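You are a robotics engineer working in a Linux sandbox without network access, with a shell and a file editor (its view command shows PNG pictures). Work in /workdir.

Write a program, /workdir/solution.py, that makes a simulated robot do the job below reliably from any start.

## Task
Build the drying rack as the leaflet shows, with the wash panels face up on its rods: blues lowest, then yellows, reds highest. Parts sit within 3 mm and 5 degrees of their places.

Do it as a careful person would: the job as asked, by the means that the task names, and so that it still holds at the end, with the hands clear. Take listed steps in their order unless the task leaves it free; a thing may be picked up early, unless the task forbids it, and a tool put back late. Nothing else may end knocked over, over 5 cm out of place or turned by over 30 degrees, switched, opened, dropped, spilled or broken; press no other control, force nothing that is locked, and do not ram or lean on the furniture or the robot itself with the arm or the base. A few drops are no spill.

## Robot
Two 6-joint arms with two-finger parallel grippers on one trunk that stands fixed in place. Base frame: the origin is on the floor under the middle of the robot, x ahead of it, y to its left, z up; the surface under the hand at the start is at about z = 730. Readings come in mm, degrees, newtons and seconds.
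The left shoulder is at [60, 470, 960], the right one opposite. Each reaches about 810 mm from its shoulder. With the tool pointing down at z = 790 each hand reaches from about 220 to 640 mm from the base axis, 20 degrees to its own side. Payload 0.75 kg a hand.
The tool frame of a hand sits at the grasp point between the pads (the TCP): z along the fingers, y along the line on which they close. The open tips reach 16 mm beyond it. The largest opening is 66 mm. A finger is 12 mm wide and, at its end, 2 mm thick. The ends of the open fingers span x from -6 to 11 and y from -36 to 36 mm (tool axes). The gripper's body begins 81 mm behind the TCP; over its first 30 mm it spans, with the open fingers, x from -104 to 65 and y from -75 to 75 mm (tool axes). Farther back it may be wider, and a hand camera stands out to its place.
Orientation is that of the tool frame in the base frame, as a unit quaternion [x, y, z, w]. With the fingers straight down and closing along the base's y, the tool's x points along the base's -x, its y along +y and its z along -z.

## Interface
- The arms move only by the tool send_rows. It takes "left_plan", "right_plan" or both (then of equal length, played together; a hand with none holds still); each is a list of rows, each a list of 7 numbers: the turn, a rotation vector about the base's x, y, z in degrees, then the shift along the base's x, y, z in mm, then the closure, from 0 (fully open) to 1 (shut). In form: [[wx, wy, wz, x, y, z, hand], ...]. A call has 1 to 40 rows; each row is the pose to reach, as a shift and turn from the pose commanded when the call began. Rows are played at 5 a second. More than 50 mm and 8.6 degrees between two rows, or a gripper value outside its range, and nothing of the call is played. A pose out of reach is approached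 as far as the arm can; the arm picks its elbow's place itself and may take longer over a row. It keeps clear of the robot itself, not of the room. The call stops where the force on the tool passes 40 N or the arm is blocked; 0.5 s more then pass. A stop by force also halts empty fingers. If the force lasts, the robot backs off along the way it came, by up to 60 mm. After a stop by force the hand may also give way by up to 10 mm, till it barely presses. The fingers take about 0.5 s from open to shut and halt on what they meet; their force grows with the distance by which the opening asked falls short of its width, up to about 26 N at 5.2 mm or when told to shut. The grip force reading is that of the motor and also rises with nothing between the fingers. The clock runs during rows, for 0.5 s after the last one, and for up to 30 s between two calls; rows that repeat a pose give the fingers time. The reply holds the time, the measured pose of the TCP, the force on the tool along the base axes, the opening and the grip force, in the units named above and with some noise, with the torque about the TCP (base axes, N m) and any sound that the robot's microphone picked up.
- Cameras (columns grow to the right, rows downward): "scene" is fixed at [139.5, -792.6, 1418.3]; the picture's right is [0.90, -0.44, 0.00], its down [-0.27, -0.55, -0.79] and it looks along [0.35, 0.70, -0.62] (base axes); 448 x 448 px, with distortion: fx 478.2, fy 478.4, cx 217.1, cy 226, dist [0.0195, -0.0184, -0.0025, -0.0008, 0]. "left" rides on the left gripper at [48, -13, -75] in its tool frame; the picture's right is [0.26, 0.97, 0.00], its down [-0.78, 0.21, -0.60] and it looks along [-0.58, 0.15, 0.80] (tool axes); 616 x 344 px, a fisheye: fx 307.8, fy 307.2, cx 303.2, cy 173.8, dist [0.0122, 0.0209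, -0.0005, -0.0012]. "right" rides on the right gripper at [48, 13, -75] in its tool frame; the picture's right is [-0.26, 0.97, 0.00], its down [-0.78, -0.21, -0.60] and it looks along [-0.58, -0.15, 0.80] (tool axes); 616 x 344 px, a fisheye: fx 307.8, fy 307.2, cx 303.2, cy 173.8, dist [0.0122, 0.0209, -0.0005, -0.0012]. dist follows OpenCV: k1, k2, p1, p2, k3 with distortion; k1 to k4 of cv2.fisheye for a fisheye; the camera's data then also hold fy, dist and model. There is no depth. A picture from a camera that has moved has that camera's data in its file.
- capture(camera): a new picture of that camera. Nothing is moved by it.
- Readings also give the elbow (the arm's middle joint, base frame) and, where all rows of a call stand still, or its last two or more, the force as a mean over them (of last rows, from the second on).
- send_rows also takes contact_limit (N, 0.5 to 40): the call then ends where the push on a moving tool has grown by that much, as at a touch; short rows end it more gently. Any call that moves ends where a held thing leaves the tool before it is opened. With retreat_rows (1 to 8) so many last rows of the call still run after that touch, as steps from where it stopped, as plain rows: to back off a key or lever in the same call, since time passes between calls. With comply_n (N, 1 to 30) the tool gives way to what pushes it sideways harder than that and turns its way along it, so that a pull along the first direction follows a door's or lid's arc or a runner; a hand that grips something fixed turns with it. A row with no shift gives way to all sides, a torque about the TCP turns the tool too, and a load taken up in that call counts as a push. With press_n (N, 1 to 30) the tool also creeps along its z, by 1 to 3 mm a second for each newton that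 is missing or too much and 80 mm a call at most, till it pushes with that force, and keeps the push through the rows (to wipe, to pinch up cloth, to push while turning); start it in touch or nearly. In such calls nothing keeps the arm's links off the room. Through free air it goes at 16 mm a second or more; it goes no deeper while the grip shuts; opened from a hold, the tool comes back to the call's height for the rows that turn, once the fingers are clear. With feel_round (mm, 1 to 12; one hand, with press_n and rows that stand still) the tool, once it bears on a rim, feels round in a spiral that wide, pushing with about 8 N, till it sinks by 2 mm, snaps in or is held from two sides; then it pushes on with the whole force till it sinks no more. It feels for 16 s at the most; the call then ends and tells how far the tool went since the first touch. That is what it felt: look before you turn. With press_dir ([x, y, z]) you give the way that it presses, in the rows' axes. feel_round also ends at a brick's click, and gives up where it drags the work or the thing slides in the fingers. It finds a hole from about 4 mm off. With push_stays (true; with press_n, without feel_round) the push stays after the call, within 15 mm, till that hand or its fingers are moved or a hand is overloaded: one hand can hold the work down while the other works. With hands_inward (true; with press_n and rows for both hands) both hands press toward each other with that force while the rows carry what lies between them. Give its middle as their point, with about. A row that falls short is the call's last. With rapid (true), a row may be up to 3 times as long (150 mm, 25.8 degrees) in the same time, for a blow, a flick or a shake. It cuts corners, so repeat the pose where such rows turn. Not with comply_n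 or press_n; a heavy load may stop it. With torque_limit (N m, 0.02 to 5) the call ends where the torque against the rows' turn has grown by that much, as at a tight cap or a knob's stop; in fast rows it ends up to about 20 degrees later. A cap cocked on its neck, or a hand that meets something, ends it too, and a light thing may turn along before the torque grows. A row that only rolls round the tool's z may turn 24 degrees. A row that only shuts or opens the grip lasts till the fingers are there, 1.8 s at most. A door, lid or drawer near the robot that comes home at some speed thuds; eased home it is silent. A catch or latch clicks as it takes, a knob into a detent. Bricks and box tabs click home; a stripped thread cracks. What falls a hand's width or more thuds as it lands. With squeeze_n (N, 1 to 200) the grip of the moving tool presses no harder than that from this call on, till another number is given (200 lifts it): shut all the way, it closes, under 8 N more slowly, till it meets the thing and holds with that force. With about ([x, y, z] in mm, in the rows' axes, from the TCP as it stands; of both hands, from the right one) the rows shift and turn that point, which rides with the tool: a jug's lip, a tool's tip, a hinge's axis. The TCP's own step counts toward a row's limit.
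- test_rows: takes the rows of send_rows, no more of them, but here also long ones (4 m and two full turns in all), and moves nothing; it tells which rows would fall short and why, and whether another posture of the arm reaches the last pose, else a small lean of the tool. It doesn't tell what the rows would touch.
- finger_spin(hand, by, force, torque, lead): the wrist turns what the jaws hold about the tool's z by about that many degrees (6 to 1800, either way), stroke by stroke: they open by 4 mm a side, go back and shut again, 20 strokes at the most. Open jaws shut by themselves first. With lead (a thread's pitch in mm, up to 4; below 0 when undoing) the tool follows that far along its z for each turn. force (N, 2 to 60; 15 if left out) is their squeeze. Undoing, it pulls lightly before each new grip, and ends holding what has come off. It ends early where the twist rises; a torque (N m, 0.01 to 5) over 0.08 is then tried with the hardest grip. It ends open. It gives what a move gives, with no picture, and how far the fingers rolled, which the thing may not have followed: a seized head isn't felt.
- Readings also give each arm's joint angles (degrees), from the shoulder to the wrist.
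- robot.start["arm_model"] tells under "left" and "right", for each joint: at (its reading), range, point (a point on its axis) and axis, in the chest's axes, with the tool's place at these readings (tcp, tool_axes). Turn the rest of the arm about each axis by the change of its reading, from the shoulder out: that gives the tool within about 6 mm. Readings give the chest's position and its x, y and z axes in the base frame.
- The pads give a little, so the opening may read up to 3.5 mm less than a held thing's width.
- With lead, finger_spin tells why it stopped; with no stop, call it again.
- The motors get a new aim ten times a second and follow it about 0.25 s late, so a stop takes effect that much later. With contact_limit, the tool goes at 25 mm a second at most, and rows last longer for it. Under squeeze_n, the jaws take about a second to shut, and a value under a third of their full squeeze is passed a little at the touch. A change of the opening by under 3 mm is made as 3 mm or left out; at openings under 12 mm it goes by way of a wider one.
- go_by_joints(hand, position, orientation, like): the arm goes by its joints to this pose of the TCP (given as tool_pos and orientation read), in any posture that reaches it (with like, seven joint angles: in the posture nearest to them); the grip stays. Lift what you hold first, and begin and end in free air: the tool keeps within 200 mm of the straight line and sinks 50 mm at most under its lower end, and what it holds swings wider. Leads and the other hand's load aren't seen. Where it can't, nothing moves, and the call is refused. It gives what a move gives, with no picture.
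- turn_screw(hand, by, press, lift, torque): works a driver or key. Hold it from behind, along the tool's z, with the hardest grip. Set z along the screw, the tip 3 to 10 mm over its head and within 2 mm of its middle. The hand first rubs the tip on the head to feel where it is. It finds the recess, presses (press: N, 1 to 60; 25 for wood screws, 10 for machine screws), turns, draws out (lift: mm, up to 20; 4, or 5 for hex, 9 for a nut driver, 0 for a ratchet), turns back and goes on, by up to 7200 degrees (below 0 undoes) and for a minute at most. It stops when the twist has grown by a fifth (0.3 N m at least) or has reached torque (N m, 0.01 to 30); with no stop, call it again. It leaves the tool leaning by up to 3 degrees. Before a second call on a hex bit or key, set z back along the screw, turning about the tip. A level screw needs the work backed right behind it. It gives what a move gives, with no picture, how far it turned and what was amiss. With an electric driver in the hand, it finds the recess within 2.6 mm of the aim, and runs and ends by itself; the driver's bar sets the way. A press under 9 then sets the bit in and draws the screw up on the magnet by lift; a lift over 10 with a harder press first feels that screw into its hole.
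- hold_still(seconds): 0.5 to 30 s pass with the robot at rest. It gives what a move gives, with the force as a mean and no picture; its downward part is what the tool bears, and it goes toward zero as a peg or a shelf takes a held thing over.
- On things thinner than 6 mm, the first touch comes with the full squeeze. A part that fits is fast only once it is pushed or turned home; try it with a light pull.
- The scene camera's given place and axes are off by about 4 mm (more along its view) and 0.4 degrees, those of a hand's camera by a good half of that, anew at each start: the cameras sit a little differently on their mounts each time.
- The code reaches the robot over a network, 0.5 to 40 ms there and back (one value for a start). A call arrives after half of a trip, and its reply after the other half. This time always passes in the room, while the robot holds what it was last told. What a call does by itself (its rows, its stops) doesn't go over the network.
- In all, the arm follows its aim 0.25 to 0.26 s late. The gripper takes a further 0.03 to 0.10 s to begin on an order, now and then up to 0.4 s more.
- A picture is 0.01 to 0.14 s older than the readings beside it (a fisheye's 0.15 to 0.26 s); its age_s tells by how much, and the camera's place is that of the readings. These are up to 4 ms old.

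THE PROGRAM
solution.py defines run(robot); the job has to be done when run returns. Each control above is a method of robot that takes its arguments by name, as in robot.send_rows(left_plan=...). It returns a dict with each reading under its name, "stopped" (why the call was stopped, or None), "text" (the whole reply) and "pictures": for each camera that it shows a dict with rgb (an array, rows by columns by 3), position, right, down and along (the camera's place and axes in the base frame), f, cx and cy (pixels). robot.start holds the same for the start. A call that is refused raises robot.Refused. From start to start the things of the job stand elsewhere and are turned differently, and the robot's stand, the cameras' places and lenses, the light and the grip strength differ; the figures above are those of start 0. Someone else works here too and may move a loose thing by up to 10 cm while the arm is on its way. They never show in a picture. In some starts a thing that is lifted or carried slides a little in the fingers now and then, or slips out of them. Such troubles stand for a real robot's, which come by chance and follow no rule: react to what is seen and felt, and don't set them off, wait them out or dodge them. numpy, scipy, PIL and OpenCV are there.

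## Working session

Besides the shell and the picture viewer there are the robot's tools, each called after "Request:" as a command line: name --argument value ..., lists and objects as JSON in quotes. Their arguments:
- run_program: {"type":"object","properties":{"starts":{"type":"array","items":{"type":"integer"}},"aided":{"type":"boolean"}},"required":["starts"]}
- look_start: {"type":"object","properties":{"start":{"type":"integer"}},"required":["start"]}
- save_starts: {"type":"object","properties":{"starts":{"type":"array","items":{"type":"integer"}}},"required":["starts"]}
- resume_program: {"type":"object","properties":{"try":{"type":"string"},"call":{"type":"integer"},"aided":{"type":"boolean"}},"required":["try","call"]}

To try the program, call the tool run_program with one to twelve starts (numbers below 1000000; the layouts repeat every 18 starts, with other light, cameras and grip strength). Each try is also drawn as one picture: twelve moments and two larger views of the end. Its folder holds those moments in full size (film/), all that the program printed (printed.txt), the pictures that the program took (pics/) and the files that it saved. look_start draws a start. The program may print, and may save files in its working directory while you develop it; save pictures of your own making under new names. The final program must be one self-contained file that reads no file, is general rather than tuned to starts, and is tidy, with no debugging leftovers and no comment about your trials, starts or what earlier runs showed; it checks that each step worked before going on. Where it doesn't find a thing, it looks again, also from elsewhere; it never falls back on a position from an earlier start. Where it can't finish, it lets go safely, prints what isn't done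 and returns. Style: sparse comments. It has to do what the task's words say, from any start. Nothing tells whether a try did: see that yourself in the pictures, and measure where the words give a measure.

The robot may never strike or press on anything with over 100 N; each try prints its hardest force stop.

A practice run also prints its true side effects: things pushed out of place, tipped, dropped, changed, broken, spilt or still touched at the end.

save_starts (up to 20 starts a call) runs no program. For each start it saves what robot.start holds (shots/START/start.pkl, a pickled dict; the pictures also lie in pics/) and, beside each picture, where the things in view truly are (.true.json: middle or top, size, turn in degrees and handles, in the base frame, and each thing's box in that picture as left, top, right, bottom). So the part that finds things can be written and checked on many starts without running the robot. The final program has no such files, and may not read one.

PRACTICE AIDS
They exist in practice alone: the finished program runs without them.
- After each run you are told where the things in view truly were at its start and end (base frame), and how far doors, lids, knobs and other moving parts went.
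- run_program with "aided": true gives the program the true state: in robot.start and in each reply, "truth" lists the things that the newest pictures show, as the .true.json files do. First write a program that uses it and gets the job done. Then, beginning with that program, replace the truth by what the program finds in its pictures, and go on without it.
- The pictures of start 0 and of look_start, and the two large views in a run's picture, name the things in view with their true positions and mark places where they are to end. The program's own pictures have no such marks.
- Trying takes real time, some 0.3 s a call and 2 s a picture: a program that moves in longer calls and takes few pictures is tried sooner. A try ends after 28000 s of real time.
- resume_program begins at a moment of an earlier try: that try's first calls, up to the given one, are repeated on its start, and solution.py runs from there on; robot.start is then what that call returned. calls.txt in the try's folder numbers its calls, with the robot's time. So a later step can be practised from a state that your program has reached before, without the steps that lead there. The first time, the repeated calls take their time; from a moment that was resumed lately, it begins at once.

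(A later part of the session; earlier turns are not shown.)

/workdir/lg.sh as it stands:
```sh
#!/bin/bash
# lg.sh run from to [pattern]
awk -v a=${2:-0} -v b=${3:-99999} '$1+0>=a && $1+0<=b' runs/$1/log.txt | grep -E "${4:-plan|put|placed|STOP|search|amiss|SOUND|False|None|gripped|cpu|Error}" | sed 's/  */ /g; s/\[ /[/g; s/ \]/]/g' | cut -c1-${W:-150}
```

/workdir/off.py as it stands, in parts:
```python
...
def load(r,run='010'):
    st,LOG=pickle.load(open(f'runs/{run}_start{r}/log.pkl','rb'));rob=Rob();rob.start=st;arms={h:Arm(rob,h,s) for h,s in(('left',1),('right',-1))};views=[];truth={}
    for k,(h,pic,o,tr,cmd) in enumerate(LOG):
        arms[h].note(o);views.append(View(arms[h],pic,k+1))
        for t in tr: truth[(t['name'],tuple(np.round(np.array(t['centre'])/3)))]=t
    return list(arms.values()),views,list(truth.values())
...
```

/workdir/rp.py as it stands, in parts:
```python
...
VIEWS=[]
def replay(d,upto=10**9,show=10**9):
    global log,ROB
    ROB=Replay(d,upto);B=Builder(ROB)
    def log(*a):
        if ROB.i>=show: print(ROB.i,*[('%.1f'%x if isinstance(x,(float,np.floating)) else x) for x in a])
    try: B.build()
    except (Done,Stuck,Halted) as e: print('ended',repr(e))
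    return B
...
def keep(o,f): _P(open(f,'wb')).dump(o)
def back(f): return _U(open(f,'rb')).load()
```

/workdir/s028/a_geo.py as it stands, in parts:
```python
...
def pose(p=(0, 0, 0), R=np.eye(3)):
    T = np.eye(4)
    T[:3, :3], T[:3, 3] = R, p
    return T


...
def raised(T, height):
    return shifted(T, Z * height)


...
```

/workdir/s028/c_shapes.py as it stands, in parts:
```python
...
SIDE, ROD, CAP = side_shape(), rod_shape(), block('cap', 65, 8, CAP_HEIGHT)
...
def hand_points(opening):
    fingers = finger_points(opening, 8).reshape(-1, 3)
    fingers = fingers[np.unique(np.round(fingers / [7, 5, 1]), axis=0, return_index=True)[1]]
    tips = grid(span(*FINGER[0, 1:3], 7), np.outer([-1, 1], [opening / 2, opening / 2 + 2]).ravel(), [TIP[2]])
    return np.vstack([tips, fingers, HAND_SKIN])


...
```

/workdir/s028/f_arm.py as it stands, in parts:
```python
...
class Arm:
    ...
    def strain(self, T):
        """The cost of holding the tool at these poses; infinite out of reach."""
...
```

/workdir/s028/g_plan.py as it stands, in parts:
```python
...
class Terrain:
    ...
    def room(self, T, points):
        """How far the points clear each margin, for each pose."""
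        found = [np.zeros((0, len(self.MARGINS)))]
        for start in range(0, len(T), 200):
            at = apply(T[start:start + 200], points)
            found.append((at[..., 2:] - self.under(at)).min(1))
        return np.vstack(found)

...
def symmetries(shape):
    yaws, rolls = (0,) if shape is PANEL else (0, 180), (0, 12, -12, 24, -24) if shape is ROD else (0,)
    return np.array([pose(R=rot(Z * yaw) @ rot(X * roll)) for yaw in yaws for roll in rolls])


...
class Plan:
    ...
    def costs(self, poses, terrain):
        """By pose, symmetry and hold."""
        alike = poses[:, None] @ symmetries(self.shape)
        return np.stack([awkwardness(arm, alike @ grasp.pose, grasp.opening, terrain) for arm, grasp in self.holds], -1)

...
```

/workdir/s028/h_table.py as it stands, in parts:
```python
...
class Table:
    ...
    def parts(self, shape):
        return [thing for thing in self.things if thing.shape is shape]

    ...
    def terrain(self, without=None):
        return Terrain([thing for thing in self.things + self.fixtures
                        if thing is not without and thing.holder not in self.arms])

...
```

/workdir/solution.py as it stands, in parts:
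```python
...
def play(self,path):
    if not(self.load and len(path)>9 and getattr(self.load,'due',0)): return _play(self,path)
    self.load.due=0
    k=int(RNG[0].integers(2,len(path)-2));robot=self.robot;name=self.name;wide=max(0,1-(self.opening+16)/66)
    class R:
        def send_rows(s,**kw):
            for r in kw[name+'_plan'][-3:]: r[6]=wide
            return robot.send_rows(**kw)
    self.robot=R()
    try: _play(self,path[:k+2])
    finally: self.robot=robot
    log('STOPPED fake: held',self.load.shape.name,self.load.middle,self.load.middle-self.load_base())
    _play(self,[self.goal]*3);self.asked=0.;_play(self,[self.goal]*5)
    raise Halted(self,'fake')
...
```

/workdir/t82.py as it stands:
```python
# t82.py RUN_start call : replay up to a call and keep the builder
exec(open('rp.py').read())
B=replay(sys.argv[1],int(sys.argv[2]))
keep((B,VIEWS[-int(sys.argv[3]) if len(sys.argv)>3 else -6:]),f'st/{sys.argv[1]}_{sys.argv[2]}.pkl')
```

Request:
run_program --starts '[200,201,202,205,207,208,209,210]'

```text
start 200: the program ran to its end; ended at 3023 s after 1307 calls; force stops 0; side effects: none; picture: runs/028_start200/film.png
truly, at the start (base frame, mm): notched side middle [570.0, 208.0, 765.0], turned -105.0 degrees; rack rod middle [349.0, 340.0, 754.0], turned -90.0 degrees; ultramarine wash panel middle [414.0, -230.0, 753.0], turned -90.0 degrees; notched side middle [575.0, 268.0, 765.0], turned -90.0 degrees; rack rod middle [389.0, 340.0, 754.0], turned -90.0 degrees; phthalo blue wash panel middle [566.0, -145.0, 753.0], turned -90.0 degrees; notched side middle [575.0, 316.0, 765.0], turned -90.0 degrees; rack rod middle [429.0, 340.0, 754.0], turned -90.0 degrees; gamboge wash panel middle [414.0, -315.0, 753.0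], turned -90.0 degrees; notched side middle [575.0, 364.0, 765.0], turned -90.0 degrees; rack rod middle [469.0, 340.0, 754.0], turned -90.0 degrees; lemon yellow wash panel middle [566.0, -230.0, 753.0], turned -90.0 degrees; notched side middle [608.0, 472.0, 765.0], turned -69.0 degrees; rack rod middle [350.0, 55.0, 754.0], turned -90.0 degrees; scarlet wash panel middle [566.0, -315.0, 753.0], turned -90.0 degrees; notched side middle [431.0, 511.0, 738.0], turned -178.0 degrees
truly, at the end (base frame, mm): notched side middle [555.0, 145.0, 783.0], turned -90.0 degrees; rack rod middle [583.0, 57.0, 862.0], turned 90.0 degrees; ultramarine wash panel middle [556.0, 91.0, 797.0], turned -89.0 degrees; notched side middle [556.0, -35.0, 783.0], turned 90.0 degrees; rack rod middle [527.0, 55.0, 862.0], turned -90.0 degrees; phthalo blue wash panel middle [556.0, 19.0, 797.0], turned -89.0 degrees; notched side middle [556.0, -34.0, 819.0], turned 90.0 degrees; rack rod middle [527.0, 55.0, 826.0], turned -90.0 degrees; gamboge wash panel middle [557.0, 92.0, 833.0], turned -90.0 degrees; notched side middle [555.0, 146.0, 855.0], turned -90.0 degrees; rack rod middle [583.0, 55.0, 826.0], turned -90.0 degrees; lemon yellow wash panel middle [556.0, 19.0, 833.0], turned -89.0 degrees; notched side middle [555.0, 146.0, 819.0], turned -90.0 degrees; rack rod middle [528.0, 57.0, 790.0], turned -90.0 degrees; scarlet wash panel middle [554.0, 91.0, 869.0], turned -90.0 degrees; notched side middle [556.0, -34.0, 855.0], turned -90.0 degrees

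start 201: the program ran to its end; ended at 420 s after 177 calls; force stops 0; side effects: none; picture: runs/028_start201/film.png
truly, at the start (base frame, mm): notched side middle [625.0, 120.0, 765.0], turned -90.0 degrees; rack rod middle [400.0, 240.0, 754.0], turned -90.0 degrees; ultramarine wash panel middle [464.0, -330.0, 753.0], turned -90.0 degrees; notched side middle [625.0, 168.0, 765.0], turned -90.0 degrees; rack rod middle [440.0, 240.0, 754.0], turned -90.0 degrees; phthalo blue wash panel middle [616.0, -245.0, 753.0], turned -90.0 degrees; notched side middle [625.0, 216.0, 765.0], turned -90.0 degrees; rack rod middle [480.0, 240.0, 754.0], turned -90.0 degrees; gamboge wash panel middle [464.0, -415.0, 753.0], turned -90.0 degrees; notched side middle [625.0, 264.0, 765.0], turned -90.0 degrees; rack rod middle [520.0, 240.0, 754.0], turned -90.0 degrees; lemon yellow wash panel middle [616.0, -330.0, 753.0], turned -90.0 degrees; notched side middle [625.0, 312.0, 765.0], turned -90.0 degrees; rack rod middle [400.0, -45.0, 754.0], turned -90.0 degrees; scarlet wash panel middle [616.0, -415.0, 753.0], turned -90.0 degrees; notched side middle [625.0, 360.0, 765.0], turned -90.0 degrees
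truly, at the end (base frame, mm): notched side middle [603.0, -6.0, 768.0], turned -115.0 degrees; rack rod middle [400.0, 240.0, 754.0], turned -90.0 degrees; ultramarine wash panel middle [464.0, -330.0, 753.0], turned -90.0 degrees; notched side middle [625.0, 168.0, 765.0], turned -90.0 degrees; rack rod middle [440.0, 240.0, 754.0], turned -90.0 degrees; phthalo blue wash panel middle [616.0, -245.0, 753.0], turned -90.0 degrees; notched side middle [625.0, 216.0, 765.0], turned -90.0 degrees; rack rod middle [479.0, 240.0, 754.0], turned -90.0 degrees; gamboge wash panel middle [464.0, -415.0, 753.0], turned -90.0 degrees; notched side middle [625.0, 264.0, 765.0], turned -90.0 degrees; rack rod middle [520.0, 240.0, 754.0], turned -90.0 degrees; lemon yellow wash panel middle [616.0, -330.0, 753.0], turned -90.0 degrees; notched side middle [625.0, 312.0, 765.0], turned -90.0 degrees; rack rod middle [400.0, -45.0, 754.0], turned -90.0 degrees; scarlet wash panel middle [616.0, -415.0, 753.0], turned -90.0 degrees; notched side middle [625.0, 360.0, 765.0], turned -90.0 degrees
Stopped: a side is out of reach. Not in place: the left side, 18 mm up; the right side, 18 mm up; the far rod, 48 mm up; the near rod, 48 mm up; the left ultramarine panel, 52 mm up; the right phthalo panel, 52 mm up; the left side, 54 mm up; the right side, 54 mm up; the far rod, 84 mm up; the near rod, 84 mm up; the left gamboge panel, 88 mm up; the right lemon panel, 88 mm up; the left side, 90 mm up; the right side, 90 mm up; the far rod, 120 mm up; the near rod, 120 mm up; the left scarlet panel, 124 mm up; the right rose panel, 124 mm up; the left cap, 126 mm up; the right cap, 126 mm up

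start 202: the program ran to its end; ended at 3331 s after 1429 calls; force stops 0; side effects: none; picture: runs/028_start202/film.png
truly, at the start (base frame, mm): notched side middle [625.0, 120.0, 765.0], turned -90.0 degrees; rack rod middle [400.0, 240.0, 754.0], turned -90.0 degrees; ultramarine wash panel middle [464.0, -330.0, 753.0], turned -90.0 degrees; notched side middle [625.0, 168.0, 765.0], turned -90.0 degrees; rack rod middle [440.0, 240.0, 754.0], turned -90.0 degrees; phthalo blue wash panel middle [616.0, -245.0, 753.0], turned -90.0 degrees; notched side middle [625.0, 216.0, 765.0], turned -90.0 degrees; rack rod middle [480.0, 240.0, 754.0], turned -90.0 degrees; gamboge wash panel middle [464.0, -415.0, 753.0], turned -90.0 degrees; notched side middle [625.0, 264.0, 765.0], turned -90.0 degrees; rack rod middle [520.0, 240.0, 754.0], turned -90.0 degrees; lemon yellow wash panel middle [616.0, -330.0, 753.0], turned -90.0 degrees; notched side middle [625.0, 312.0, 765.0], turned -90.0 degrees; rack rod middle [400.0, -45.0, 754.0], turned -90.0 degrees; scarlet wash panel middle [616.0, -415.0, 753.0], turned -90.0 degrees; notched side middle [625.0, 360.0, 765.0], turned -90.0 degrees
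truly, at the end (base frame, mm): notched side middle [605.0, 45.0, 783.0], turned -90.0 degrees; rack rod middle [576.0, -46.0, 862.0], turned 89.0 degrees; ultramarine wash panel middle [604.0, -8.0, 797.0], turned -89.0 degrees; notched side middle [604.0, -135.0, 783.0], turned 90.0 degrees; rack rod middle [632.0, -45.0, 862.0], turned -90.0 degrees; phthalo blue wash panel middle [603.0, -81.0, 797.0], turned -91.0 degrees; notched side middle [604.0, 45.0, 819.0], turned -90.0 degrees; rack rod middle [576.0, -45.0, 826.0], turned -90.0 degrees; gamboge wash panel middle [605.0, -10.0, 833.0], turned -90.0 degrees; notched side middle [604.0, 45.0, 855.0], turned -90.0 degrees; rack rod middle [633.0, -45.0, 826.0], turned -90.0 degrees; lemon yellow wash panel middle [604.0, -81.0, 833.0], turned -90.0 degrees; notched side middle [603.0, -135.0, 855.0], turned 90.0 degrees; rack rod middle [576.0, -45.0, 790.0], turned -90.0 degrees; scarlet wash panel middle [605.0, -10.0, 869.0], turned -90.0 degrees; notched side middle [604.0, -135.0, 819.0], turned 90.0 degrees

start 205: the program ran to its end; ended at 1912 s after 904 calls; force stops 0; side effects: none; picture: runs/028_start205/film.png
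truly, at the start (base frame, mm): notched side middle [475.0, 220.0, 765.0], turned -90.0 degrees; rack rod middle [249.0, 340.0, 754.0], turned -90.0 degrees; ultramarine wash panel middle [314.0, -230.0, 753.0], turned -90.0 degrees; notched side middle [475.0, 268.0, 765.0], turned -90.0 degrees; rack rod middle [289.0, 340.0, 754.0], turned -90.0 degrees; phthalo blue wash panel middle [466.0, -145.0, 753.0], turned -90.0 degrees; notched side middle [475.0, 316.0, 765.0], turned -90.0 degrees; rack rod middle [329.0, 340.0, 754.0], turned -90.0 degrees; gamboge wash panel middle [314.0, -315.0, 753.0], turned -90.0 degrees; notched side middle [530.0, 368.0, 765.0], turned -97.0 degrees; rack rod middle [369.0, 340.0, 754.0], turned -90.0 degrees; lemon yellow wash panel middle [466.0, -230.0, 753.0], turned -90.0 degrees; notched side middle [475.0, 412.0, 765.0], turned -90.0 degrees; rack rod middle [250.0, 55.0, 754.0], turned -90.0 degrees; scarlet wash panel middle [466.0, -315.0, 753.0], turned -90.0 degrees; notched side middle [475.0, 460.0, 765.0], turned -90.0 degrees
truly, at the end (base frame, mm): notched side middle [455.0, 145.0, 783.0], turned -90.0 degrees; rack rod middle [482.0, 55.0, 862.0], turned -90.0 degrees; ultramarine wash panel middle [455.0, 91.0, 797.0], turned -90.0 degrees; notched side middle [455.0, -35.0, 783.0], turned -90.0 degrees; rack rod middle [426.0, 55.0, 862.0], turned -90.0 degrees; phthalo blue wash panel middle [456.0, 19.0, 797.0], turned -90.0 degrees; notched side middle [454.0, 145.0, 819.0], turned -90.0 degrees; rack rod middle [428.0, 55.0, 790.0], turned -90.0 degrees; gamboge wash panel middle [455.0, 92.0, 833.0], turned -90.0 degrees; notched side middle [454.0, 145.0, 855.0], turned -90.0 degrees; rack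 rod middle [483.0, 56.0, 826.0], turned -90.0 degrees; lemon yellow wash panel middle [455.0, 18.0, 833.0], turned -90.0 degrees; notched side middle [455.0, -34.0, 855.0], turned 90.0 degrees; rack rod middle [427.0, 55.0, 826.0], turned -90.0 degrees; scarlet wash panel middle [454.0, 93.0, 869.0], turned -90.0 degrees; notched side middle [455.0, -34.0, 819.0], turned 90.0 degrees

start 207: the program ran to its end; ended at 463 s after 205 calls; force stops 0; side effects: none; picture: runs/028_start207/film.png
truly, at the start (base frame, mm): notched side middle [475.0, 120.0, 765.0], turned -90.0 degrees; rack rod middle [250.0, 240.0, 754.0], turned -90.0 degrees; ultramarine wash panel middle [314.0, -330.0, 753.0], turned -90.0 degrees; notched side middle [475.0, 168.0, 765.0], turned -90.0 degrees; rack rod middle [290.0, 240.0, 754.0], turned -90.0 degrees; phthalo blue wash panel middle [466.0, -245.0, 753.0], turned -90.0 degrees; notched side middle [475.0, 216.0, 765.0], turned -90.0 degrees; rack rod middle [330.0, 240.0, 754.0], turned -90.0 degrees; gamboge wash panel middle [314.0, -415.0, 753.0], turned -90.0 degrees; notched side middle [475.0, 264.0, 765.0], turned -90.0 degrees; rack rod middle [370.0, 240.0, 754.0], turned -90.0 degrees; lemon yellow wash panel middle [466.0, -330.0, 753.0], turned -90.0 degrees; notched side middle [475.0, 312.0, 765.0], turned -90.0 degrees; rack rod middle [250.0, -45.0, 754.0], turned -90.0 degrees; scarlet wash panel middle [466.0, -415.0, 753.0], turned -90.0 degrees; notched side middle [468.0, 383.0, 765.0], turned 65.0 degrees
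truly, at the end (base frame, mm): notched side middle [455.0, 45.0, 783.0], turned -90.0 degrees; rack rod middle [250.0, 240.0, 754.0], turned -90.0 degrees; ultramarine wash panel middle [389.0, -192.0, 760.0], turned 82.0 degrees; notched side middle [455.0, -135.0, 783.0], turned 90.0 degrees; rack rod middle [290.0, 240.0, 754.0], turned -90.0 degrees; phthalo blue wash panel middle [466.0, -245.0, 753.0], turned -90.0 degrees; notched side middle [475.0, 216.0, 765.0], turned -90.0 degrees; rack rod middle [330.0, 240.0, 754.0], turned -90.0 degrees; gamboge wash panel middle [314.0, -415.0, 753.0], turned -90.0 degrees; notched side middle [475.0, 264.0, 765.0], turned -90.0 degrees; rack rod middle [370.0, 240.0, 754.0], turned -90.0 degrees; lemon yellow wash panel middle [466.0, -330.0, 753.0], turned -90.0 degrees; notched side middle [475.0, 312.0, 765.0], turned -90.0 degrees; rack rod middle [428.0, -45.0, 790.0], turned -90.0 degrees; scarlet wash panel middle [466.0, -415.0, 753.0], turned -90.0 degrees; notched side middle [468.0, 383.0, 765.0], turned 65.0 degrees
Stopped: a panel is out of reach. Not in place: the left ultramarine panel, 52 mm up; the right phthalo panel, 52 mm up; the left side, 54 mm up; the right side, 54 mm up; the far rod, 84 mm up; the near rod, 84 mm up; the left gamboge panel, 88 mm up; the right lemon panel, 88 mm up; the left side, 90 mm up; the right side, 90 mm up; the far rod, 120 mm up; the near rod, 120 mm up; the left scarlet panel, 124 mm up; the right rose panel, 124 mm up; the left cap, 126 mm up; the right cap, 126 mm up

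start 208: the program ran to its end; ended at 963 s after 376 calls; force stops 0; side effects: none; picture: runs/028_start208/film.png
truly, at the start (base frame, mm): notched side middle [475.0, 270.0, 765.0], turned -90.0 degrees; rack rod middle [250.0, 390.0, 754.0], turned -90.0 degrees; ultramarine wash panel middle [314.0, -180.0, 753.0], turned -90.0 degrees; notched side middle [475.0, 318.0, 765.0], turned -90.0 degrees; rack rod middle [290.0, 390.0, 754.0], turned -90.0 degrees; phthalo blue wash panel middle [466.0, -95.0, 753.0], turned -90.0 degrees; notched side middle [475.0, 366.0, 765.0], turned -90.0 degrees; rack rod middle [330.0, 390.0, 754.0], turned -90.0 degrees; gamboge wash panel middle [314.0, -265.0, 753.0], turned -90.0 degrees; notched side middle [475.0, 414.0, 765.0], turned -90.0 degrees; rack rod middle [370.0, 390.0, 754.0], turned -90.0 degrees; lemon yellow wash panel middle [466.0, -180.0, 753.0], turned -90.0 degrees; notched side middle [475.0, 462.0, 765.0], turned -90.0 degrees; rack rod middle [250.0, 105.0, 754.0], turned -90.0 degrees; scarlet wash panel middle [466.0, -265.0, 753.0], turned -90.0 degrees; notched side middle [475.0, 583.0, 738.0], turned -139.0 degrees
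truly, at the end (base frame, mm): notched side middle [455.0, 195.0, 783.0], turned -90.0 degrees; rack rod middle [250.0, 390.0, 754.0], turned -90.0 degrees; ultramarine wash panel middle [326.0, 4.0, 766.0], turned -74.0 degrees; notched side middle [455.0, 15.0, 783.0], turned -90.0 degrees; rack rod middle [290.0, 390.0, 754.0], turned -90.0 degrees; phthalo blue wash panel middle [466.0, -95.0, 753.0], turned -90.0 degrees; notched side middle [475.0, 366.0, 765.0], turned -90.0 degrees; rack rod middle [426.0, 104.0, 790.0], turned -90.0 degrees; gamboge wash panel middle [314.0, -265.0, 753.0], turned -90.0 degrees; notched side middle [475.0, 414.0, 765.0], turned -90.0 degrees; rack rod middle [370.0, 390.0, 754.0], turned -90.0 degrees; lemon yellow wash panel middle [466.0, -180.0, 753.0], turned -90.0 degrees; notched side middle [475.0, 462.0, 765.0], turned -90.0 degrees; rack rod middle [250.0, 105.0, 754.0], turned -90.0 degrees; scarlet wash panel middle [466.0, -265.0, 753.0], turned -90.0 degrees; notched side middle [475.0, 583.0, 738.0], turned -139.0 degrees
Stopped: a panel was lost. Not in place: the left ultramarine panel, 52 mm up; the right phthalo panel, 52 mm up; the left side, 54 mm up; the right side, 54 mm up; the far rod, 84 mm up; the near rod, 84 mm up; the left gamboge panel, 88 mm up; the right lemon panel, 88 mm up; the left side, 90 mm up; the right side, 90 mm up; the far rod, 120 mm up; the near rod, 120 mm up; the left scarlet panel, 124 mm up; the right rose panel, 124 mm up; the left cap, 126 mm up; the right cap, 126 mm up

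start 209: the program ran to its end; ended at 2407 s after 1089 calls; force stops 0; side effects: none; picture: runs/028_start209/film.png
truly, at the start (base frame, mm): notched side middle [525.0, 170.0, 765.0], turned -90.0 degrees; rack rod middle [300.0, 290.0, 754.0], turned -90.0 degrees; ultramarine wash panel middle [364.0, -280.0, 753.0], turned -90.0 degrees; notched side middle [525.0, 218.0, 765.0], turned -90.0 degrees; rack rod middle [340.0, 290.0, 754.0], turned -90.0 degrees; phthalo blue wash panel middle [516.0, -195.0, 753.0], turned -90.0 degrees; notched side middle [525.0, 266.0, 765.0], turned -90.0 degrees; rack rod middle [380.0, 290.0, 754.0], turned -90.0 degrees; gamboge wash panel middle [364.0, -365.0, 753.0], turned -90.0 degrees; notched side middle [525.0, 314.0, 765.0], turned -90.0 degrees; rack rod middle [420.0, 290.0, 754.0], turned -90.0 degrees; lemon yellow wash panel middle [516.0, -280.0, 753.0], turned -90.0 degrees; notched side middle [525.0, 362.0, 765.0], turned -90.0 degrees; rack rod middle [300.0, 5.0, 754.0], turned -90.0 degrees; scarlet wash panel middle [516.0, -365.0, 753.0], turned -90.0 degrees; notched side middle [527.0, 433.0, 765.0], turned -130.0 degrees
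truly, at the end (base frame, mm): notched side middle [505.0, 95.0, 783.0], turned -90.0 degrees; rack rod middle [533.0, 6.0, 862.0], turned 90.0 degrees; ultramarine wash panel middle [506.0, 41.0, 797.0], turned -90.0 degrees; notched side middle [505.0, -85.0, 783.0], turned 90.0 degrees; rack rod middle [477.0, 5.0, 862.0], turned -90.0 degrees; phthalo blue wash panel middle [507.0, -31.0, 797.0], turned -90.0 degrees; notched side middle [506.0, 95.0, 819.0], turned -90.0 degrees; rack rod middle [477.0, 4.0, 826.0], turned -90.0 degrees; gamboge wash panel middle [507.0, 40.0, 833.0], turned -91.0 degrees; notched side middle [506.0, 95.0, 855.0], turned -90.0 degrees; rack rod middle [533.0, 5.0, 826.0], turned -90.0 degrees; lemon yellow wash panel middle [505.0, -31.0, 833.0], turned -90.0 degrees; notched side middle [505.0, -85.0, 819.0], turned 90.0 degrees; rack rod middle [478.0, 5.0, 790.0], turned -90.0 degrees; scarlet wash panel middle [506.0, 41.0, 869.0], turned -90.0 degrees; notched side middle [506.0, -85.0, 855.0], turned -90.0 degrees

start 210: the program ran to its end; ended at 2622 s after 1089 calls; force stops 0; side effects: none; picture: runs/028_start210/film.png
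truly, at the start (base frame, mm): notched side middle [575.0, 170.0, 765.0], turned -90.0 degrees; rack rod middle [349.0, 290.0, 754.0], turned -90.0 degrees; ultramarine wash panel middle [414.0, -280.0, 753.0], turned -90.0 degrees; notched side middle [610.0, 215.0, 765.0], turned 78.0 degrees; rack rod middle [389.0, 290.0, 754.0], turned -90.0 degrees; phthalo blue wash panel middle [566.0, -195.0, 753.0], turned -90.0 degrees; notched side middle [575.0, 266.0, 765.0], turned -90.0 degrees; rack rod middle [429.0, 290.0, 754.0], turned -90.0 degrees; gamboge wash panel middle [414.0, -365.0, 753.0], turned -90.0 degrees; notched side middle [425.0, 426.0, 765.0], turned 98.0 degrees; rack rod middle [469.0, 290.0, 754.0], turned -90.0 degrees; lemon yellow wash panel middle [566.0, -280.0, 753.0], turned -90.0 degrees; notched side middle [575.0, 362.0, 765.0], turned -90.0 degrees; rack rod middle [350.0, 5.0, 754.0], turned -90.0 degrees; scarlet wash panel middle [566.0, -365.0, 753.0], turned -90.0 degrees; notched side middle [576.0, 431.0, 765.0], turned 124.0 degrees
truly, at the end (base frame, mm): notched side middle [555.0, 95.0, 783.0], turned -90.0 degrees; rack rod middle [583.0, 6.0, 826.0], turned 90.0 degrees; ultramarine wash panel middle [557.0, 40.0, 797.0], turned -90.0 degrees; notched side middle [555.0, -85.0, 783.0], turned -90.0 degrees; rack rod middle [583.0, 7.0, 862.0], turned 90.0 degrees; phthalo blue wash panel middle [555.0, -31.0, 797.0], turned -90.0 degrees; notched side middle [556.0, 96.0, 819.0], turned -90.0 degrees; rack rod middle [527.0, 6.0, 862.0], turned -90.0 degrees; gamboge wash panel middle [556.0, 41.0, 833.0], turned -90.0 degrees; notched side middle [555.0, -85.0, 855.0], turned -90.0 degrees; rack rod middle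 [527.0, 5.0, 826.0], turned -90.0 degrees; lemon yellow wash panel middle [555.0, -31.0, 833.0], turned -90.0 degrees; notched side middle [555.0, -85.0, 819.0], turned 90.0 degrees; rack rod middle [528.0, 7.0, 790.0], turned -90.0 degrees; scarlet wash panel middle [474.0, -138.0, 756.0], turned 67.0 degrees; notched side middle [556.0, 96.0, 855.0], turned 90.0 degrees
Stopped: a panel is out of reach. Not in place: the left scarlet panel, 124 mm up; the right rose panel, 124 mm up; the left cap, 126 mm up; the right cap, 126 mm up
```

```bash
cd /workdir; for k in 200 201 202 205 207 208 209 210; do echo "== $k"; grep -h "STOPPED\|sweep" runs/028_start$k/log.txt | cut -c1-110; done; export OMP_NUM_THREADS=1; python - <<'EOF'
import cv2,numpy as np
ims=[]
for k in (201,207,208,210):
    im=cv2.imread(f'/workdir/runs/028_start{k}/film.png');ims.append(cv2.resize(im[600:1000,120:520][100:330,40:330],None,fx=2.2,fy=2.2,interpolation=cv2.INTER_CUBIC))
EOF
```

```text
== 200
244 STOPPED fake: held panel [551.   83.8 805. ] [-1.5 33.7 54.2]
355 STOPPED fake: held side [518.  188.6 876.2] [-34.3 138.2 125.3]
526 STOPPED fake: held panel [ 475.2 -198.8  890.6] [ -77.2 -249.   139.5]
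549 STOPPED fake: held panel [ 458.9 -224.9  867.1] [ -93.5 -276.6  116. ]
573 STOPPED fake: held panel [ 374.9 -241.3  834.2] [-176.6 -293.9   83.2]
595 STOPPED fake: held panel [ 484.2 -176.3  817.7] [ -65.7 -228.1   66.7]
617 STOPPED fake: held panel [482.1 -93.  877.2] [ -71.1 -145.   126.2]
1000 STOPPED fake: held cap [482.5 138.5 942.3] [-69.5  88.2 191.2]
1067 STOPPED fake: held cap [401.3  23.2 916.2] [-151.9  -27.6  165.1]
1139 STOPPED fake: held cap [566.3 384.  923.1] [ 16.9 334.1 171.9]
1163 STOPPED fake: held cap [574.2 452.5 915.6] [ 24.7 401.9 164.5]
1186 STOPPED fake: held cap [566.9 348.6 926.9] [ 17.5 298.  175.8]
1235 STOPPED fake: held cap [386.7  62.  907. ] [-167.    10.2  155.8]
== 201
64 STOPPED fake: held side [600.2  28.6 826.9] [-2.3 73.9 76.1]
79 sweep inf 0
89 STOPPED fake: held cap [496.8  64.1 808.1] [-106.4  108.4   57.4]
102 sweep inf 0
113 STOPPED fake: held cap [526.9 123.4 814.8] [-77.  169.7  64. ]
126 sweep inf 0
151 sweep inf 0
162 STOPPED fake: held cap [379.1 113.5 823.2] [-224.8  158.4   72.4]
175 sweep inf 0
== 202
99 STOPPED fake: held side [580.1 141.7 813.8] [-23.6 187.1  63.1]
145 STOPPED fake: held side [ 516.4 -109.3  819.7] [-88.2 -67.3  68.9]
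321 STOPPED fake: held panel [511.7 -77.8 831.8] [-92.2 -34.6  80.9]
348 STOPPED fake: held panel [609.1 -81.2 818. ] [  5.1 -36.4  67.1]
402 STOPPED fake: held side [603.4 168.5 847. ] [ -0.6 215.   96. ]
617 STOPPED fake: held panel [ 497.7 -368.8  822.1] [-106.3 -324.1   71. ]
645 STOPPED fake: held panel [ 499.6 -370.6  821.9] [-104.7 -326.4   70.9]
669 STOPPED fake: held panel [ 442.4 -364.9  833.2] [-162.  -321.9   82.1]
1053 STOPPED fake: held panel [ 541.1 -246.2  819. ] [ -61.7 -201.4   67.8]
1145 STOPPED fake: held cap [498.   54.8 934.9] [-104.8   99.4  183.6]
1196 STOPPED fake: held cap [450.2 -61.8 859.7] [-154.   -16.3  108.5]
1262 STOPPED fake: held cap [522.1 142.6 908.6] [-81.3 187.8 157.3]
1357 STOPPED fake: held cap [451.2   0.6 891.4] [-151.9   46.4  140.1]
== 205
178 STOPPED fake: held panel [ 340.7 -177.   854.5] [-111.2 -233.9  103.9]
386 STOPPED fake: held rod [361.6 249.4 911.6] [-92.4 194.8 160.8]
411 STOPPED fake: held rod [251.8  52.4 902.6] [-201.3   -3.1  151.8]
724 STOPPED fake: held panel [ 470.  -211.4  924.7] [  15.6 -267.2  173.8]
== 207
190 STOPPED fake: held panel [394.3 -80.5 868.3] [-57.6 -34.9 117.7]
203 sweep inf 0
== 208
170 STOPPED fake: held panel [358.8 -34.  835.5] [ -95.6 -138.8   84.8]
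201 STOPPED stopped in row 10 (right hand): the held thing left the tool; the commanded pose is now the measur
== 209
182 STOPPED fake: held panel [ 423.3 -176.9  850.9] [ -81.  -188.   100.3]
322 STOPPED fake: held side [489.5 202.6 877.9] [-18.7 190.7 127.1]
344 STOPPED fake: held side [526.  369.2 879. ] [ 18.2 359.7 128.2]
424 STOPPED fake: held side [350.9  -4.1 879. ] [-157.1  -17.   128.2]
581 STOPPED fake: held panel [ 515.8 -218.3  882.3] [   7.9 -229.5  131.5]
685 STOPPED fake: held side [533.  354.4 768.1] [ 24.8 343.8  17.2]
727 STOPPED fake: held side [469.  410.5 844.8] [-38.6 397.7  93.9]
823 STOPPED fake: held rod [342.5 294.1 876.6] [-165.1  284.5  125.7]
895 STOPPED fake: held panel [ 548.8 -130.1  908.4] [  40.9 -142.3  157.4]
1013 STOPPED fake: held cap [391.2 -69.7 918.4] [-116.5  -81.5  167.5]
== 210
240 STOPPED fake: held panel [497.2  10.8 832.9] [-58.3  10.1  82.1]
450 STOPPED fake: held panel [ 411.2 -365.6  834.3] [-144.3 -365.2   83.3]
553 STOPPED fake: held panel [460.2  38.7 859.8] [-94.8  38.3 108.7]
598 STOPPED fake: held panel [460.   41.5 867.2] [-96.2  41.6 116. ]
631 STOPPED stopped in row 9 (left hand): the held thing left the tool; the commanded pose is now the measured
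869 STOPPED stopped in row 4 (right hand): the held thing left the tool; the commanded pose is now the measure
914 STOPPED fake: held panel [496.5  13.7 908.2] [-58.2  13.  156.9]
947 STOPPED fake: held panel [ 478.8 -223.8  898.2] [ -76.2 -223.3  146.9]
970 STOPPED fake: held panel [ 521.1 -238.8  846.2] [ -34.6 -238.4   94.8]
997 STOPPED fake: held panel [ 511.  -214.1  909.9] [ -44.5 -214.5  158.6]
1019 STOPPED fake: held panel [ 504.3 -230.1  832.3] [ -51.7 -230.9   81. ]
1045 STOPPED fake: held panel [456.6 -48.7 905.8] [-97.2 -49.6 154.5]
1064 sweep inf 0
1087 sweep inf 0
```

```bash
cd /workdir && export OMP_NUM_THREADS=1 && cat > last.py <<'EOF'
# last.py RUN_startK:call ... -> the capture nearest before each call, flipped, tiled
import sys,glob,os,cv2,numpy as np,pickle
ims=[]
for a in sys.argv[2:]:
    d,c=a.split(':');_,rec=pickle.load(open(f'runs/{d}/rec.pkl','rb'))
    pics=[f for f in sorted(glob.glob(f'runs/{d}/pics/*.png'),key=lambda f:int(os.path.basename(f).split('_')[0])) if not os.path.basename(f).startswith('000')]
    j=sum(r[0]=='capture' for r in rec[:int(c)])-1
    im=(255*(cv2.imread(pics[j])[::-1,::-1]/255.)**.8).astype(np.uint8).copy();cv2.putText(im,a,(4,14),0,.5,(0,255,255),1);ims.append(im)
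n=int(sys.argv[1]);ims+=[ims[0]*0]*(-len(ims)%n);cv2.imwrite('v/a.png',np.vstack([np.hstack(ims[i:i+n]) for i in range(0,len(ims),n)]))
EOF
python last.py 2 028_start201:73 028_start201:79 028_start207:197 028_start207:203 028_start208:208 028_start208:212 028_start210:1054 028_start210:1064 && for a in "201 64 80" "207 190 205" "208 170 225" "210 1045 1066"; do set -- $a; echo == $1; W=130 ./lg.sh 028_start$1 $2 $3 'plan|found|seen (side|panel)|gripped|STOP|in hand' | head -14; done
```

```text
== 201
64 STOPPED fake: held side [600.2 28.6 826.9] [-2.3 73.9 76.1]
77 found side [97. 88.3] 92.7 [601.1 0.1 767.9] [-0. -1. 0.] True sure
79 seen side True [96.1 90.3] [359. 204.] [-0. -0. 0. -0. -0. 0.] [601.4 18.1 767.9]
79 plan the left side, 18 mm up inf False left from [601.1 0.1 767.9] grasp [3. 0. 34.5 0. 0. 0.] 38
79 plan None 11.7 False left from [486.4 37.4 751.] grasp [-19. 0. 20.9 0. -12. 0.] 38
== 207
190 STOPPED fake: held panel [394.3 -80.5 868.3] [-57.6 -34.9 117.7]
201 found panel [91.9 95.] 93.4 [388. -192. 760.3] [-0.1 0. -1.] True sure
203 seen panel True [83.8 96.5] [208. 55.] [-0. -0.1 -0.1 0. -0. 0.1] [388.1 -192.1 761.8]
203 seen side True [88.8 83.1] [274. 235.] [-0.2 -0.2 0.2 0.3 0. -0.1] [0. -90.3 17.7]
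203 seen panel True [95.7 97.1] [68. 67.] [-0. 0.2 0.1 0. 0.1 0.1] [312.8 -245.4 752.1]
203 seen panel True [80.7 78.9] [267. 140.] [0.4 -0.1 -0.2 0.1 0.2 -0.1] [465. -245.5 751.8]
203 plan the left ultramarine panel, 52 mm up inf False left from [388. -192.1 760.3] grasp [3. 0. 11.5 0. 0. 0.] 66.0
203 plan None inf False left from [312.8 -245.4 753.6] grasp [3. 0. 11.5 0. 0. 0.] 66.0
== 208
170 STOPPED fake: held panel [358.8 -34. 835.5] [-95.6 -138.8 84.8]
181 found panel [96.6 87.7] 92.2 [345.8 -100.6 757.4] [0. 0. 1.] True sure
183 seen panel True [96.2 88.8] [392. 158.] [0. 0. 0. 0.2 -0. 0.] [345.8 -100.6 756.]
183 seen panel True [92.9 86.4] [194. 42.] [0.1 0. -0.1 -0. 0.2 -0.1] [314.3 -97. 751.9]
183 seen panel True [88.7 78.5] [300. 142.] [-0. 0. 0.2 -0.1 0. 0.1] [466.1 -98.1 752.1]
183 seen side True [94.3 90.5] [172. 167.] [-0.3 -0.6 0.3 0.1 -0.1 0.4] [-0.3 -90.7 17.8]
188 plan the left ultramarine panel, 52 mm up 30.3 False right from [345.8 -100.6 757.5] grasp [9.5 0. 10.9 0. -42. 0.] 66.0
191 seen panel True [94.7 65.4] [55. 24.] [0. 0. 0. -0. -0.2 0.] [345.9 -100.5 756.]
198 gripped 52.0 [-0.8 -1. 0.9 -0.3 -0.1 -0.3]
200 in hand [73.1 93.1] [65. 27.] [-0. -0.1 0.6 0. -0.1 -0.5] -0.5 True
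201 STOPPED stopped in row 10 (right hand): the held thing left the tool; the commanded pose is now the measured one
211 found panel [88.8 77.3] 83.0 [327. 2.8 766.2] [-0.1 0. 1.] True sure
213 seen panel True [85.2 74.7] [491. 215.] [0.1 -0. -0. 0. -0. 0.] [327.1 2.7 764.6]
213 seen side True [91.7 91.8] [214. 168.] [-0.3 0.2 0.2 -0.1 -0. -0.] [-0.5 -90.5 17.7]
== 210
1045 STOPPED fake: held panel [456.6 -48.7 905.8] [-97.2 -49.6 154.5]
1056 found panel [98.5 79.5] 89.0 [472.9 -141.4 757.7] [-0.2 -0. -1.] True sure
1059 seen panel True [89.2 78.8] [285. 111.] [-0.1 -0. -0.2 0.1 -0.2 -0.] [473.1 -141.5 758.9]
1059 seen side True [63.5 84.3] [72. 68.] [0.2 -0.7 -0.2 0. 0.1 0.1] [0.5 -90.7 89.3]
1059 seen panel True [91.2 95.] [294. 137.] [-0. 0.1 -0.1 -0.3 0. 0.] [408.2 -199.1 752.4]
1064 plan the left scarlet panel, 124 mm up inf False left from [472.8 -141.5 757.4] grasp [3. 0. 11.5 0. 0. 0.] 66.0
1064 plan None 5.4 False right from [408.2 -199.1 753.9] grasp [3. 0. 11.5 0. 0. 0.] 66.0
```

View /workdir/v/a.png

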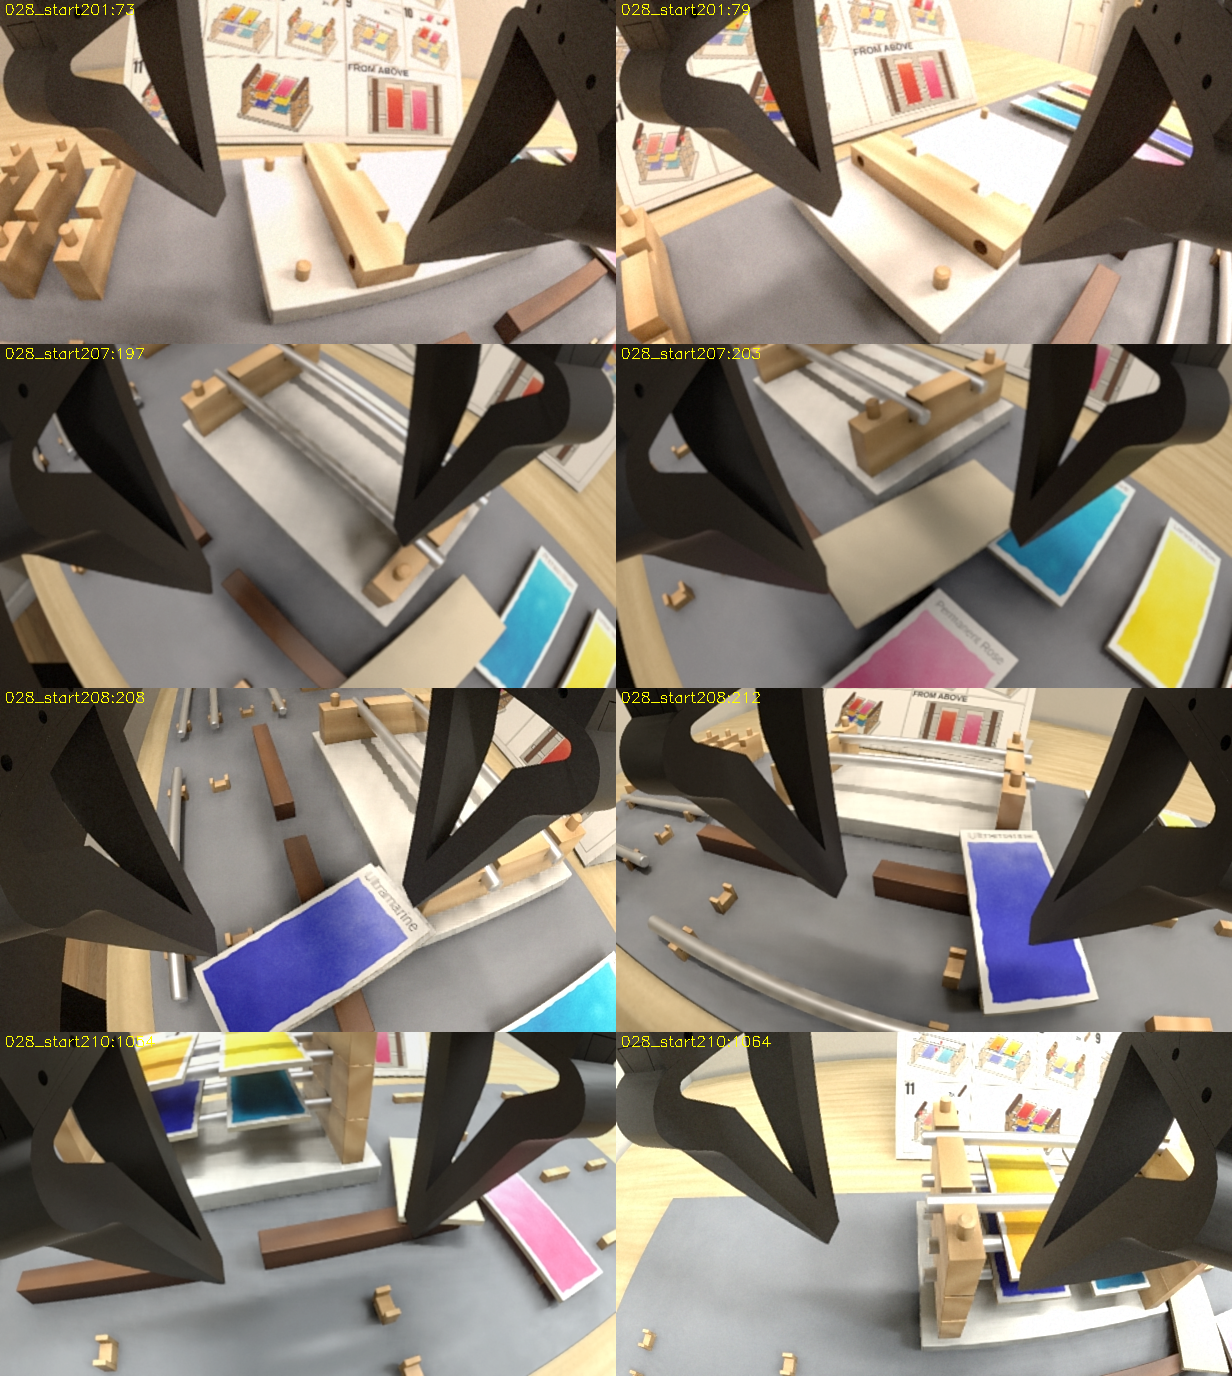

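```bash
cd /workdir && export OMP_NUM_THREADS=1; (SRC=s028 python t82.py 028_start201 80 > o1.txt 2>&1 &); W=130 ./lg.sh 028_start208 211 380 'plan|found.*sure|seen (cap|panel)|gripped|STOP|in hand|search' | head -40
```

```text
211 found panel [88.8 77.3] 83.0 [327. 2.8 766.2] [-0.1 0. 1.] True sure
213 seen panel True [85.2 74.7] [491. 215.] [0.1 -0. -0. 0. -0. 0.] [327.1 2.7 764.6]
213 seen cap True [92.4 87.] [130. 44.] [0.4 0.2 0.3 -0.1 0.3 -0.3] [340.2 185.1 742.3]
213 seen cap True [78.1 78.8] [190. 64.] [0. 0.2 -0.2 0.1 -0.2 0.] [339. 20.9 742.1]
213 seen panel False [4.7 5.] [233. 58.] [-0.2 -0.7 0.1 0. -0. -0.1] [314.1 -97.7 751.9]
216 seen panel False [3.3 7.8] [362. 101.] [-1.3 -1.1 -0.1 -0. 0.2 -0.3] [313. -98.1 751.8]
218 seen panel False [4.4 8.5] [500. 140.] [-0.4 -1. -0.1 -0. 0.1 -0.2] [313.9 -98.1 751.7]
218 search panel [314.3 -97. 753.4]
236 seen cap True [88.3 91.4] [161. 68.] [0.3 0.4 -0.2 0.1 0. 0.] [339.3 21.3 741.9]
236 seen panel True [89.2 92.1] [509. 189.] [0. -0.2 -0. 0.3 -0. 0.] [327.2 2.6 764.6]
298 search panel [344.3 -97. 753.4]
314 seen panel True [97.1 74.5] [417. 206.] [0.1 0. -0.1 0.1 -0.1 -0.] [466.1 -98.1 752.1]
314 seen cap True [90.8 92.8] [128. 95.] [0.1 -0.3 -0. -0.1 -0.4 -0.1] [339.4 21.1 742.1]
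314 seen panel True [90.1 82.6] [343. 170.] [-0. -0.1 0. 0.2 -0.2 -0.2] [327.2 2.4 764.6]
```

```bash
cd /workdir && export OMP_NUM_THREADS=1 && sleep 20; ls st/028* && cat > t94.py <<'EOF'
exec(open('rp.py').read())
B,V=back('st/028_start201_80.pkl');tb=B.table
p=[t for t in tb.parts(SIDE) if abs(t.T[2,2])<.5][0];slot=B.slots[0];print(p.T)
plan=B.plan([p],slot,True,p.T);ter=tb.terrain(p)
c=plan.costs(p.T[None],ter)[0]
for h,(arm,g) in enumerate(plan.holds):
    if not g.seats and np.isfinite(plan.onward[h]) or np.isfinite(c[:,h]).any():
        T=p.T@symmetries(SIDE)@g.pose
        if np.isfinite(arm.strain(T)).any(): print(arm.name,g.pose[:3,3],g.pose[:3,2],g.width,c[:,h],plan.onward[h],arm.strain(T),arm.strain(raised(T,30)),ter.room(T,hand_points(g.opening))[:,:3].ravel())
print(np.isfinite(plan.remaining).sum(),len(plan.remaining))
EOF
python t94.py | cut -c1-170 | head -40
```

```text
ls: cannot access 'st/028*': No such file or directory
python3.13: can't open file '/workdir/t94.py': [Errno 2] No such file or directory
```

```bash
cd /workdir && export OMP_NUM_THREADS=1 && cat > t94.py <<'EOF'
exec(open('rp.py').read())
B,V=back('st/028_start201_80.pkl');tb=B.table
p=[t for t in tb.parts(SIDE) if abs(t.T[2,2])<.5][0];slot=B.slots[0];print(p.T)
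plan=B.plan([p],slot,True,p.T);ter=tb.terrain(p)
c=plan.costs(p.T[None],ter)[0]
for h,(arm,g) in enumerate(plan.holds):
    if not g.seats and np.isfinite(plan.onward[h]) or np.isfinite(c[:,h]).any():
        T=p.T@symmetries(SIDE)@g.pose
        if np.isfinite(arm.strain(T)).any(): print(arm.name,g.pose[:3,3],g.pose[:3,2],g.width,c[:,h],plan.onward[h],arm.strain(T),arm.strain(raised(T,30)),ter.room(T,hand_points(g.opening))[:,:3].ravel())
print(np.isfinite(plan.remaining).sum(),len(plan.remaining))
EOF
while pgrep -f t82.py >/dev/null; do sleep 3; done; tail -2 o1.txt; python t94.py | cut -c1-170 | head -40
```

```text
                     ~~~~~~~~~~~~~~~~~~~~~~~~~~~~~~~~~~~~~~~~~~~~~~^^^^^^^^^^
KeyError: 'left'Traceback (most recent call last):
  File "/workdir/t94.py", line 2, in <module>
    B,V=back('st/028_start201_80.pkl');tb=B.table
        ~~~~^^^^^^^^^^^^^^^^^^^^^^^^^^
  File "<string>", line 45, in back
FileNotFoundError: [Errno 2] No such file or directory: 'st/028_start201_80.pkl'
```

```bash
cd /workdir && export OMP_NUM_THREADS=1 && cat > t82.py <<'EOF'
# [PATCH=p028.txt] t82.py RUN_start call [views] : replay up to a call and keep the builder
exec(open('rp.py').read())
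if os.environ.get('PATCH'): exec(open(os.environ['PATCH']).read())
B=replay(sys.argv[1],int(sys.argv[2]))
for a in B.arms: a.__dict__.pop('load_base',0)
keep((B,VIEWS[-int(sys.argv[3]) if len(sys.argv)>3 else -6:]),f'st/{sys.argv[1]}_{sys.argv[2]}.pkl')
EOF
rm -f st/027_start88_9999.pkl st/027_start94_9999.pkl; export SRC=s028 PATCH=p028.txt; python t82.py 028_start201 80 > o1.txt 2>&1 & python t82.py 028_start207 203 > o2.txt 2>&1; wait; unset SRC PATCH; tail -n 2 o1.txt o2.txt; python t94.py | cut -c1-170 | head -40
```

```text
==> o1.txt <==
ended Done()

==> o2.txt <==
ended Stuck('a panel is out of reach')
[[ -1.   -0.   -0.  601.4]
 [  0.   -0.   -1.   18.1]
 [  0.   -1.    0.  767.9]
 [  0.    0.    0.    1. ]]
342 444
```

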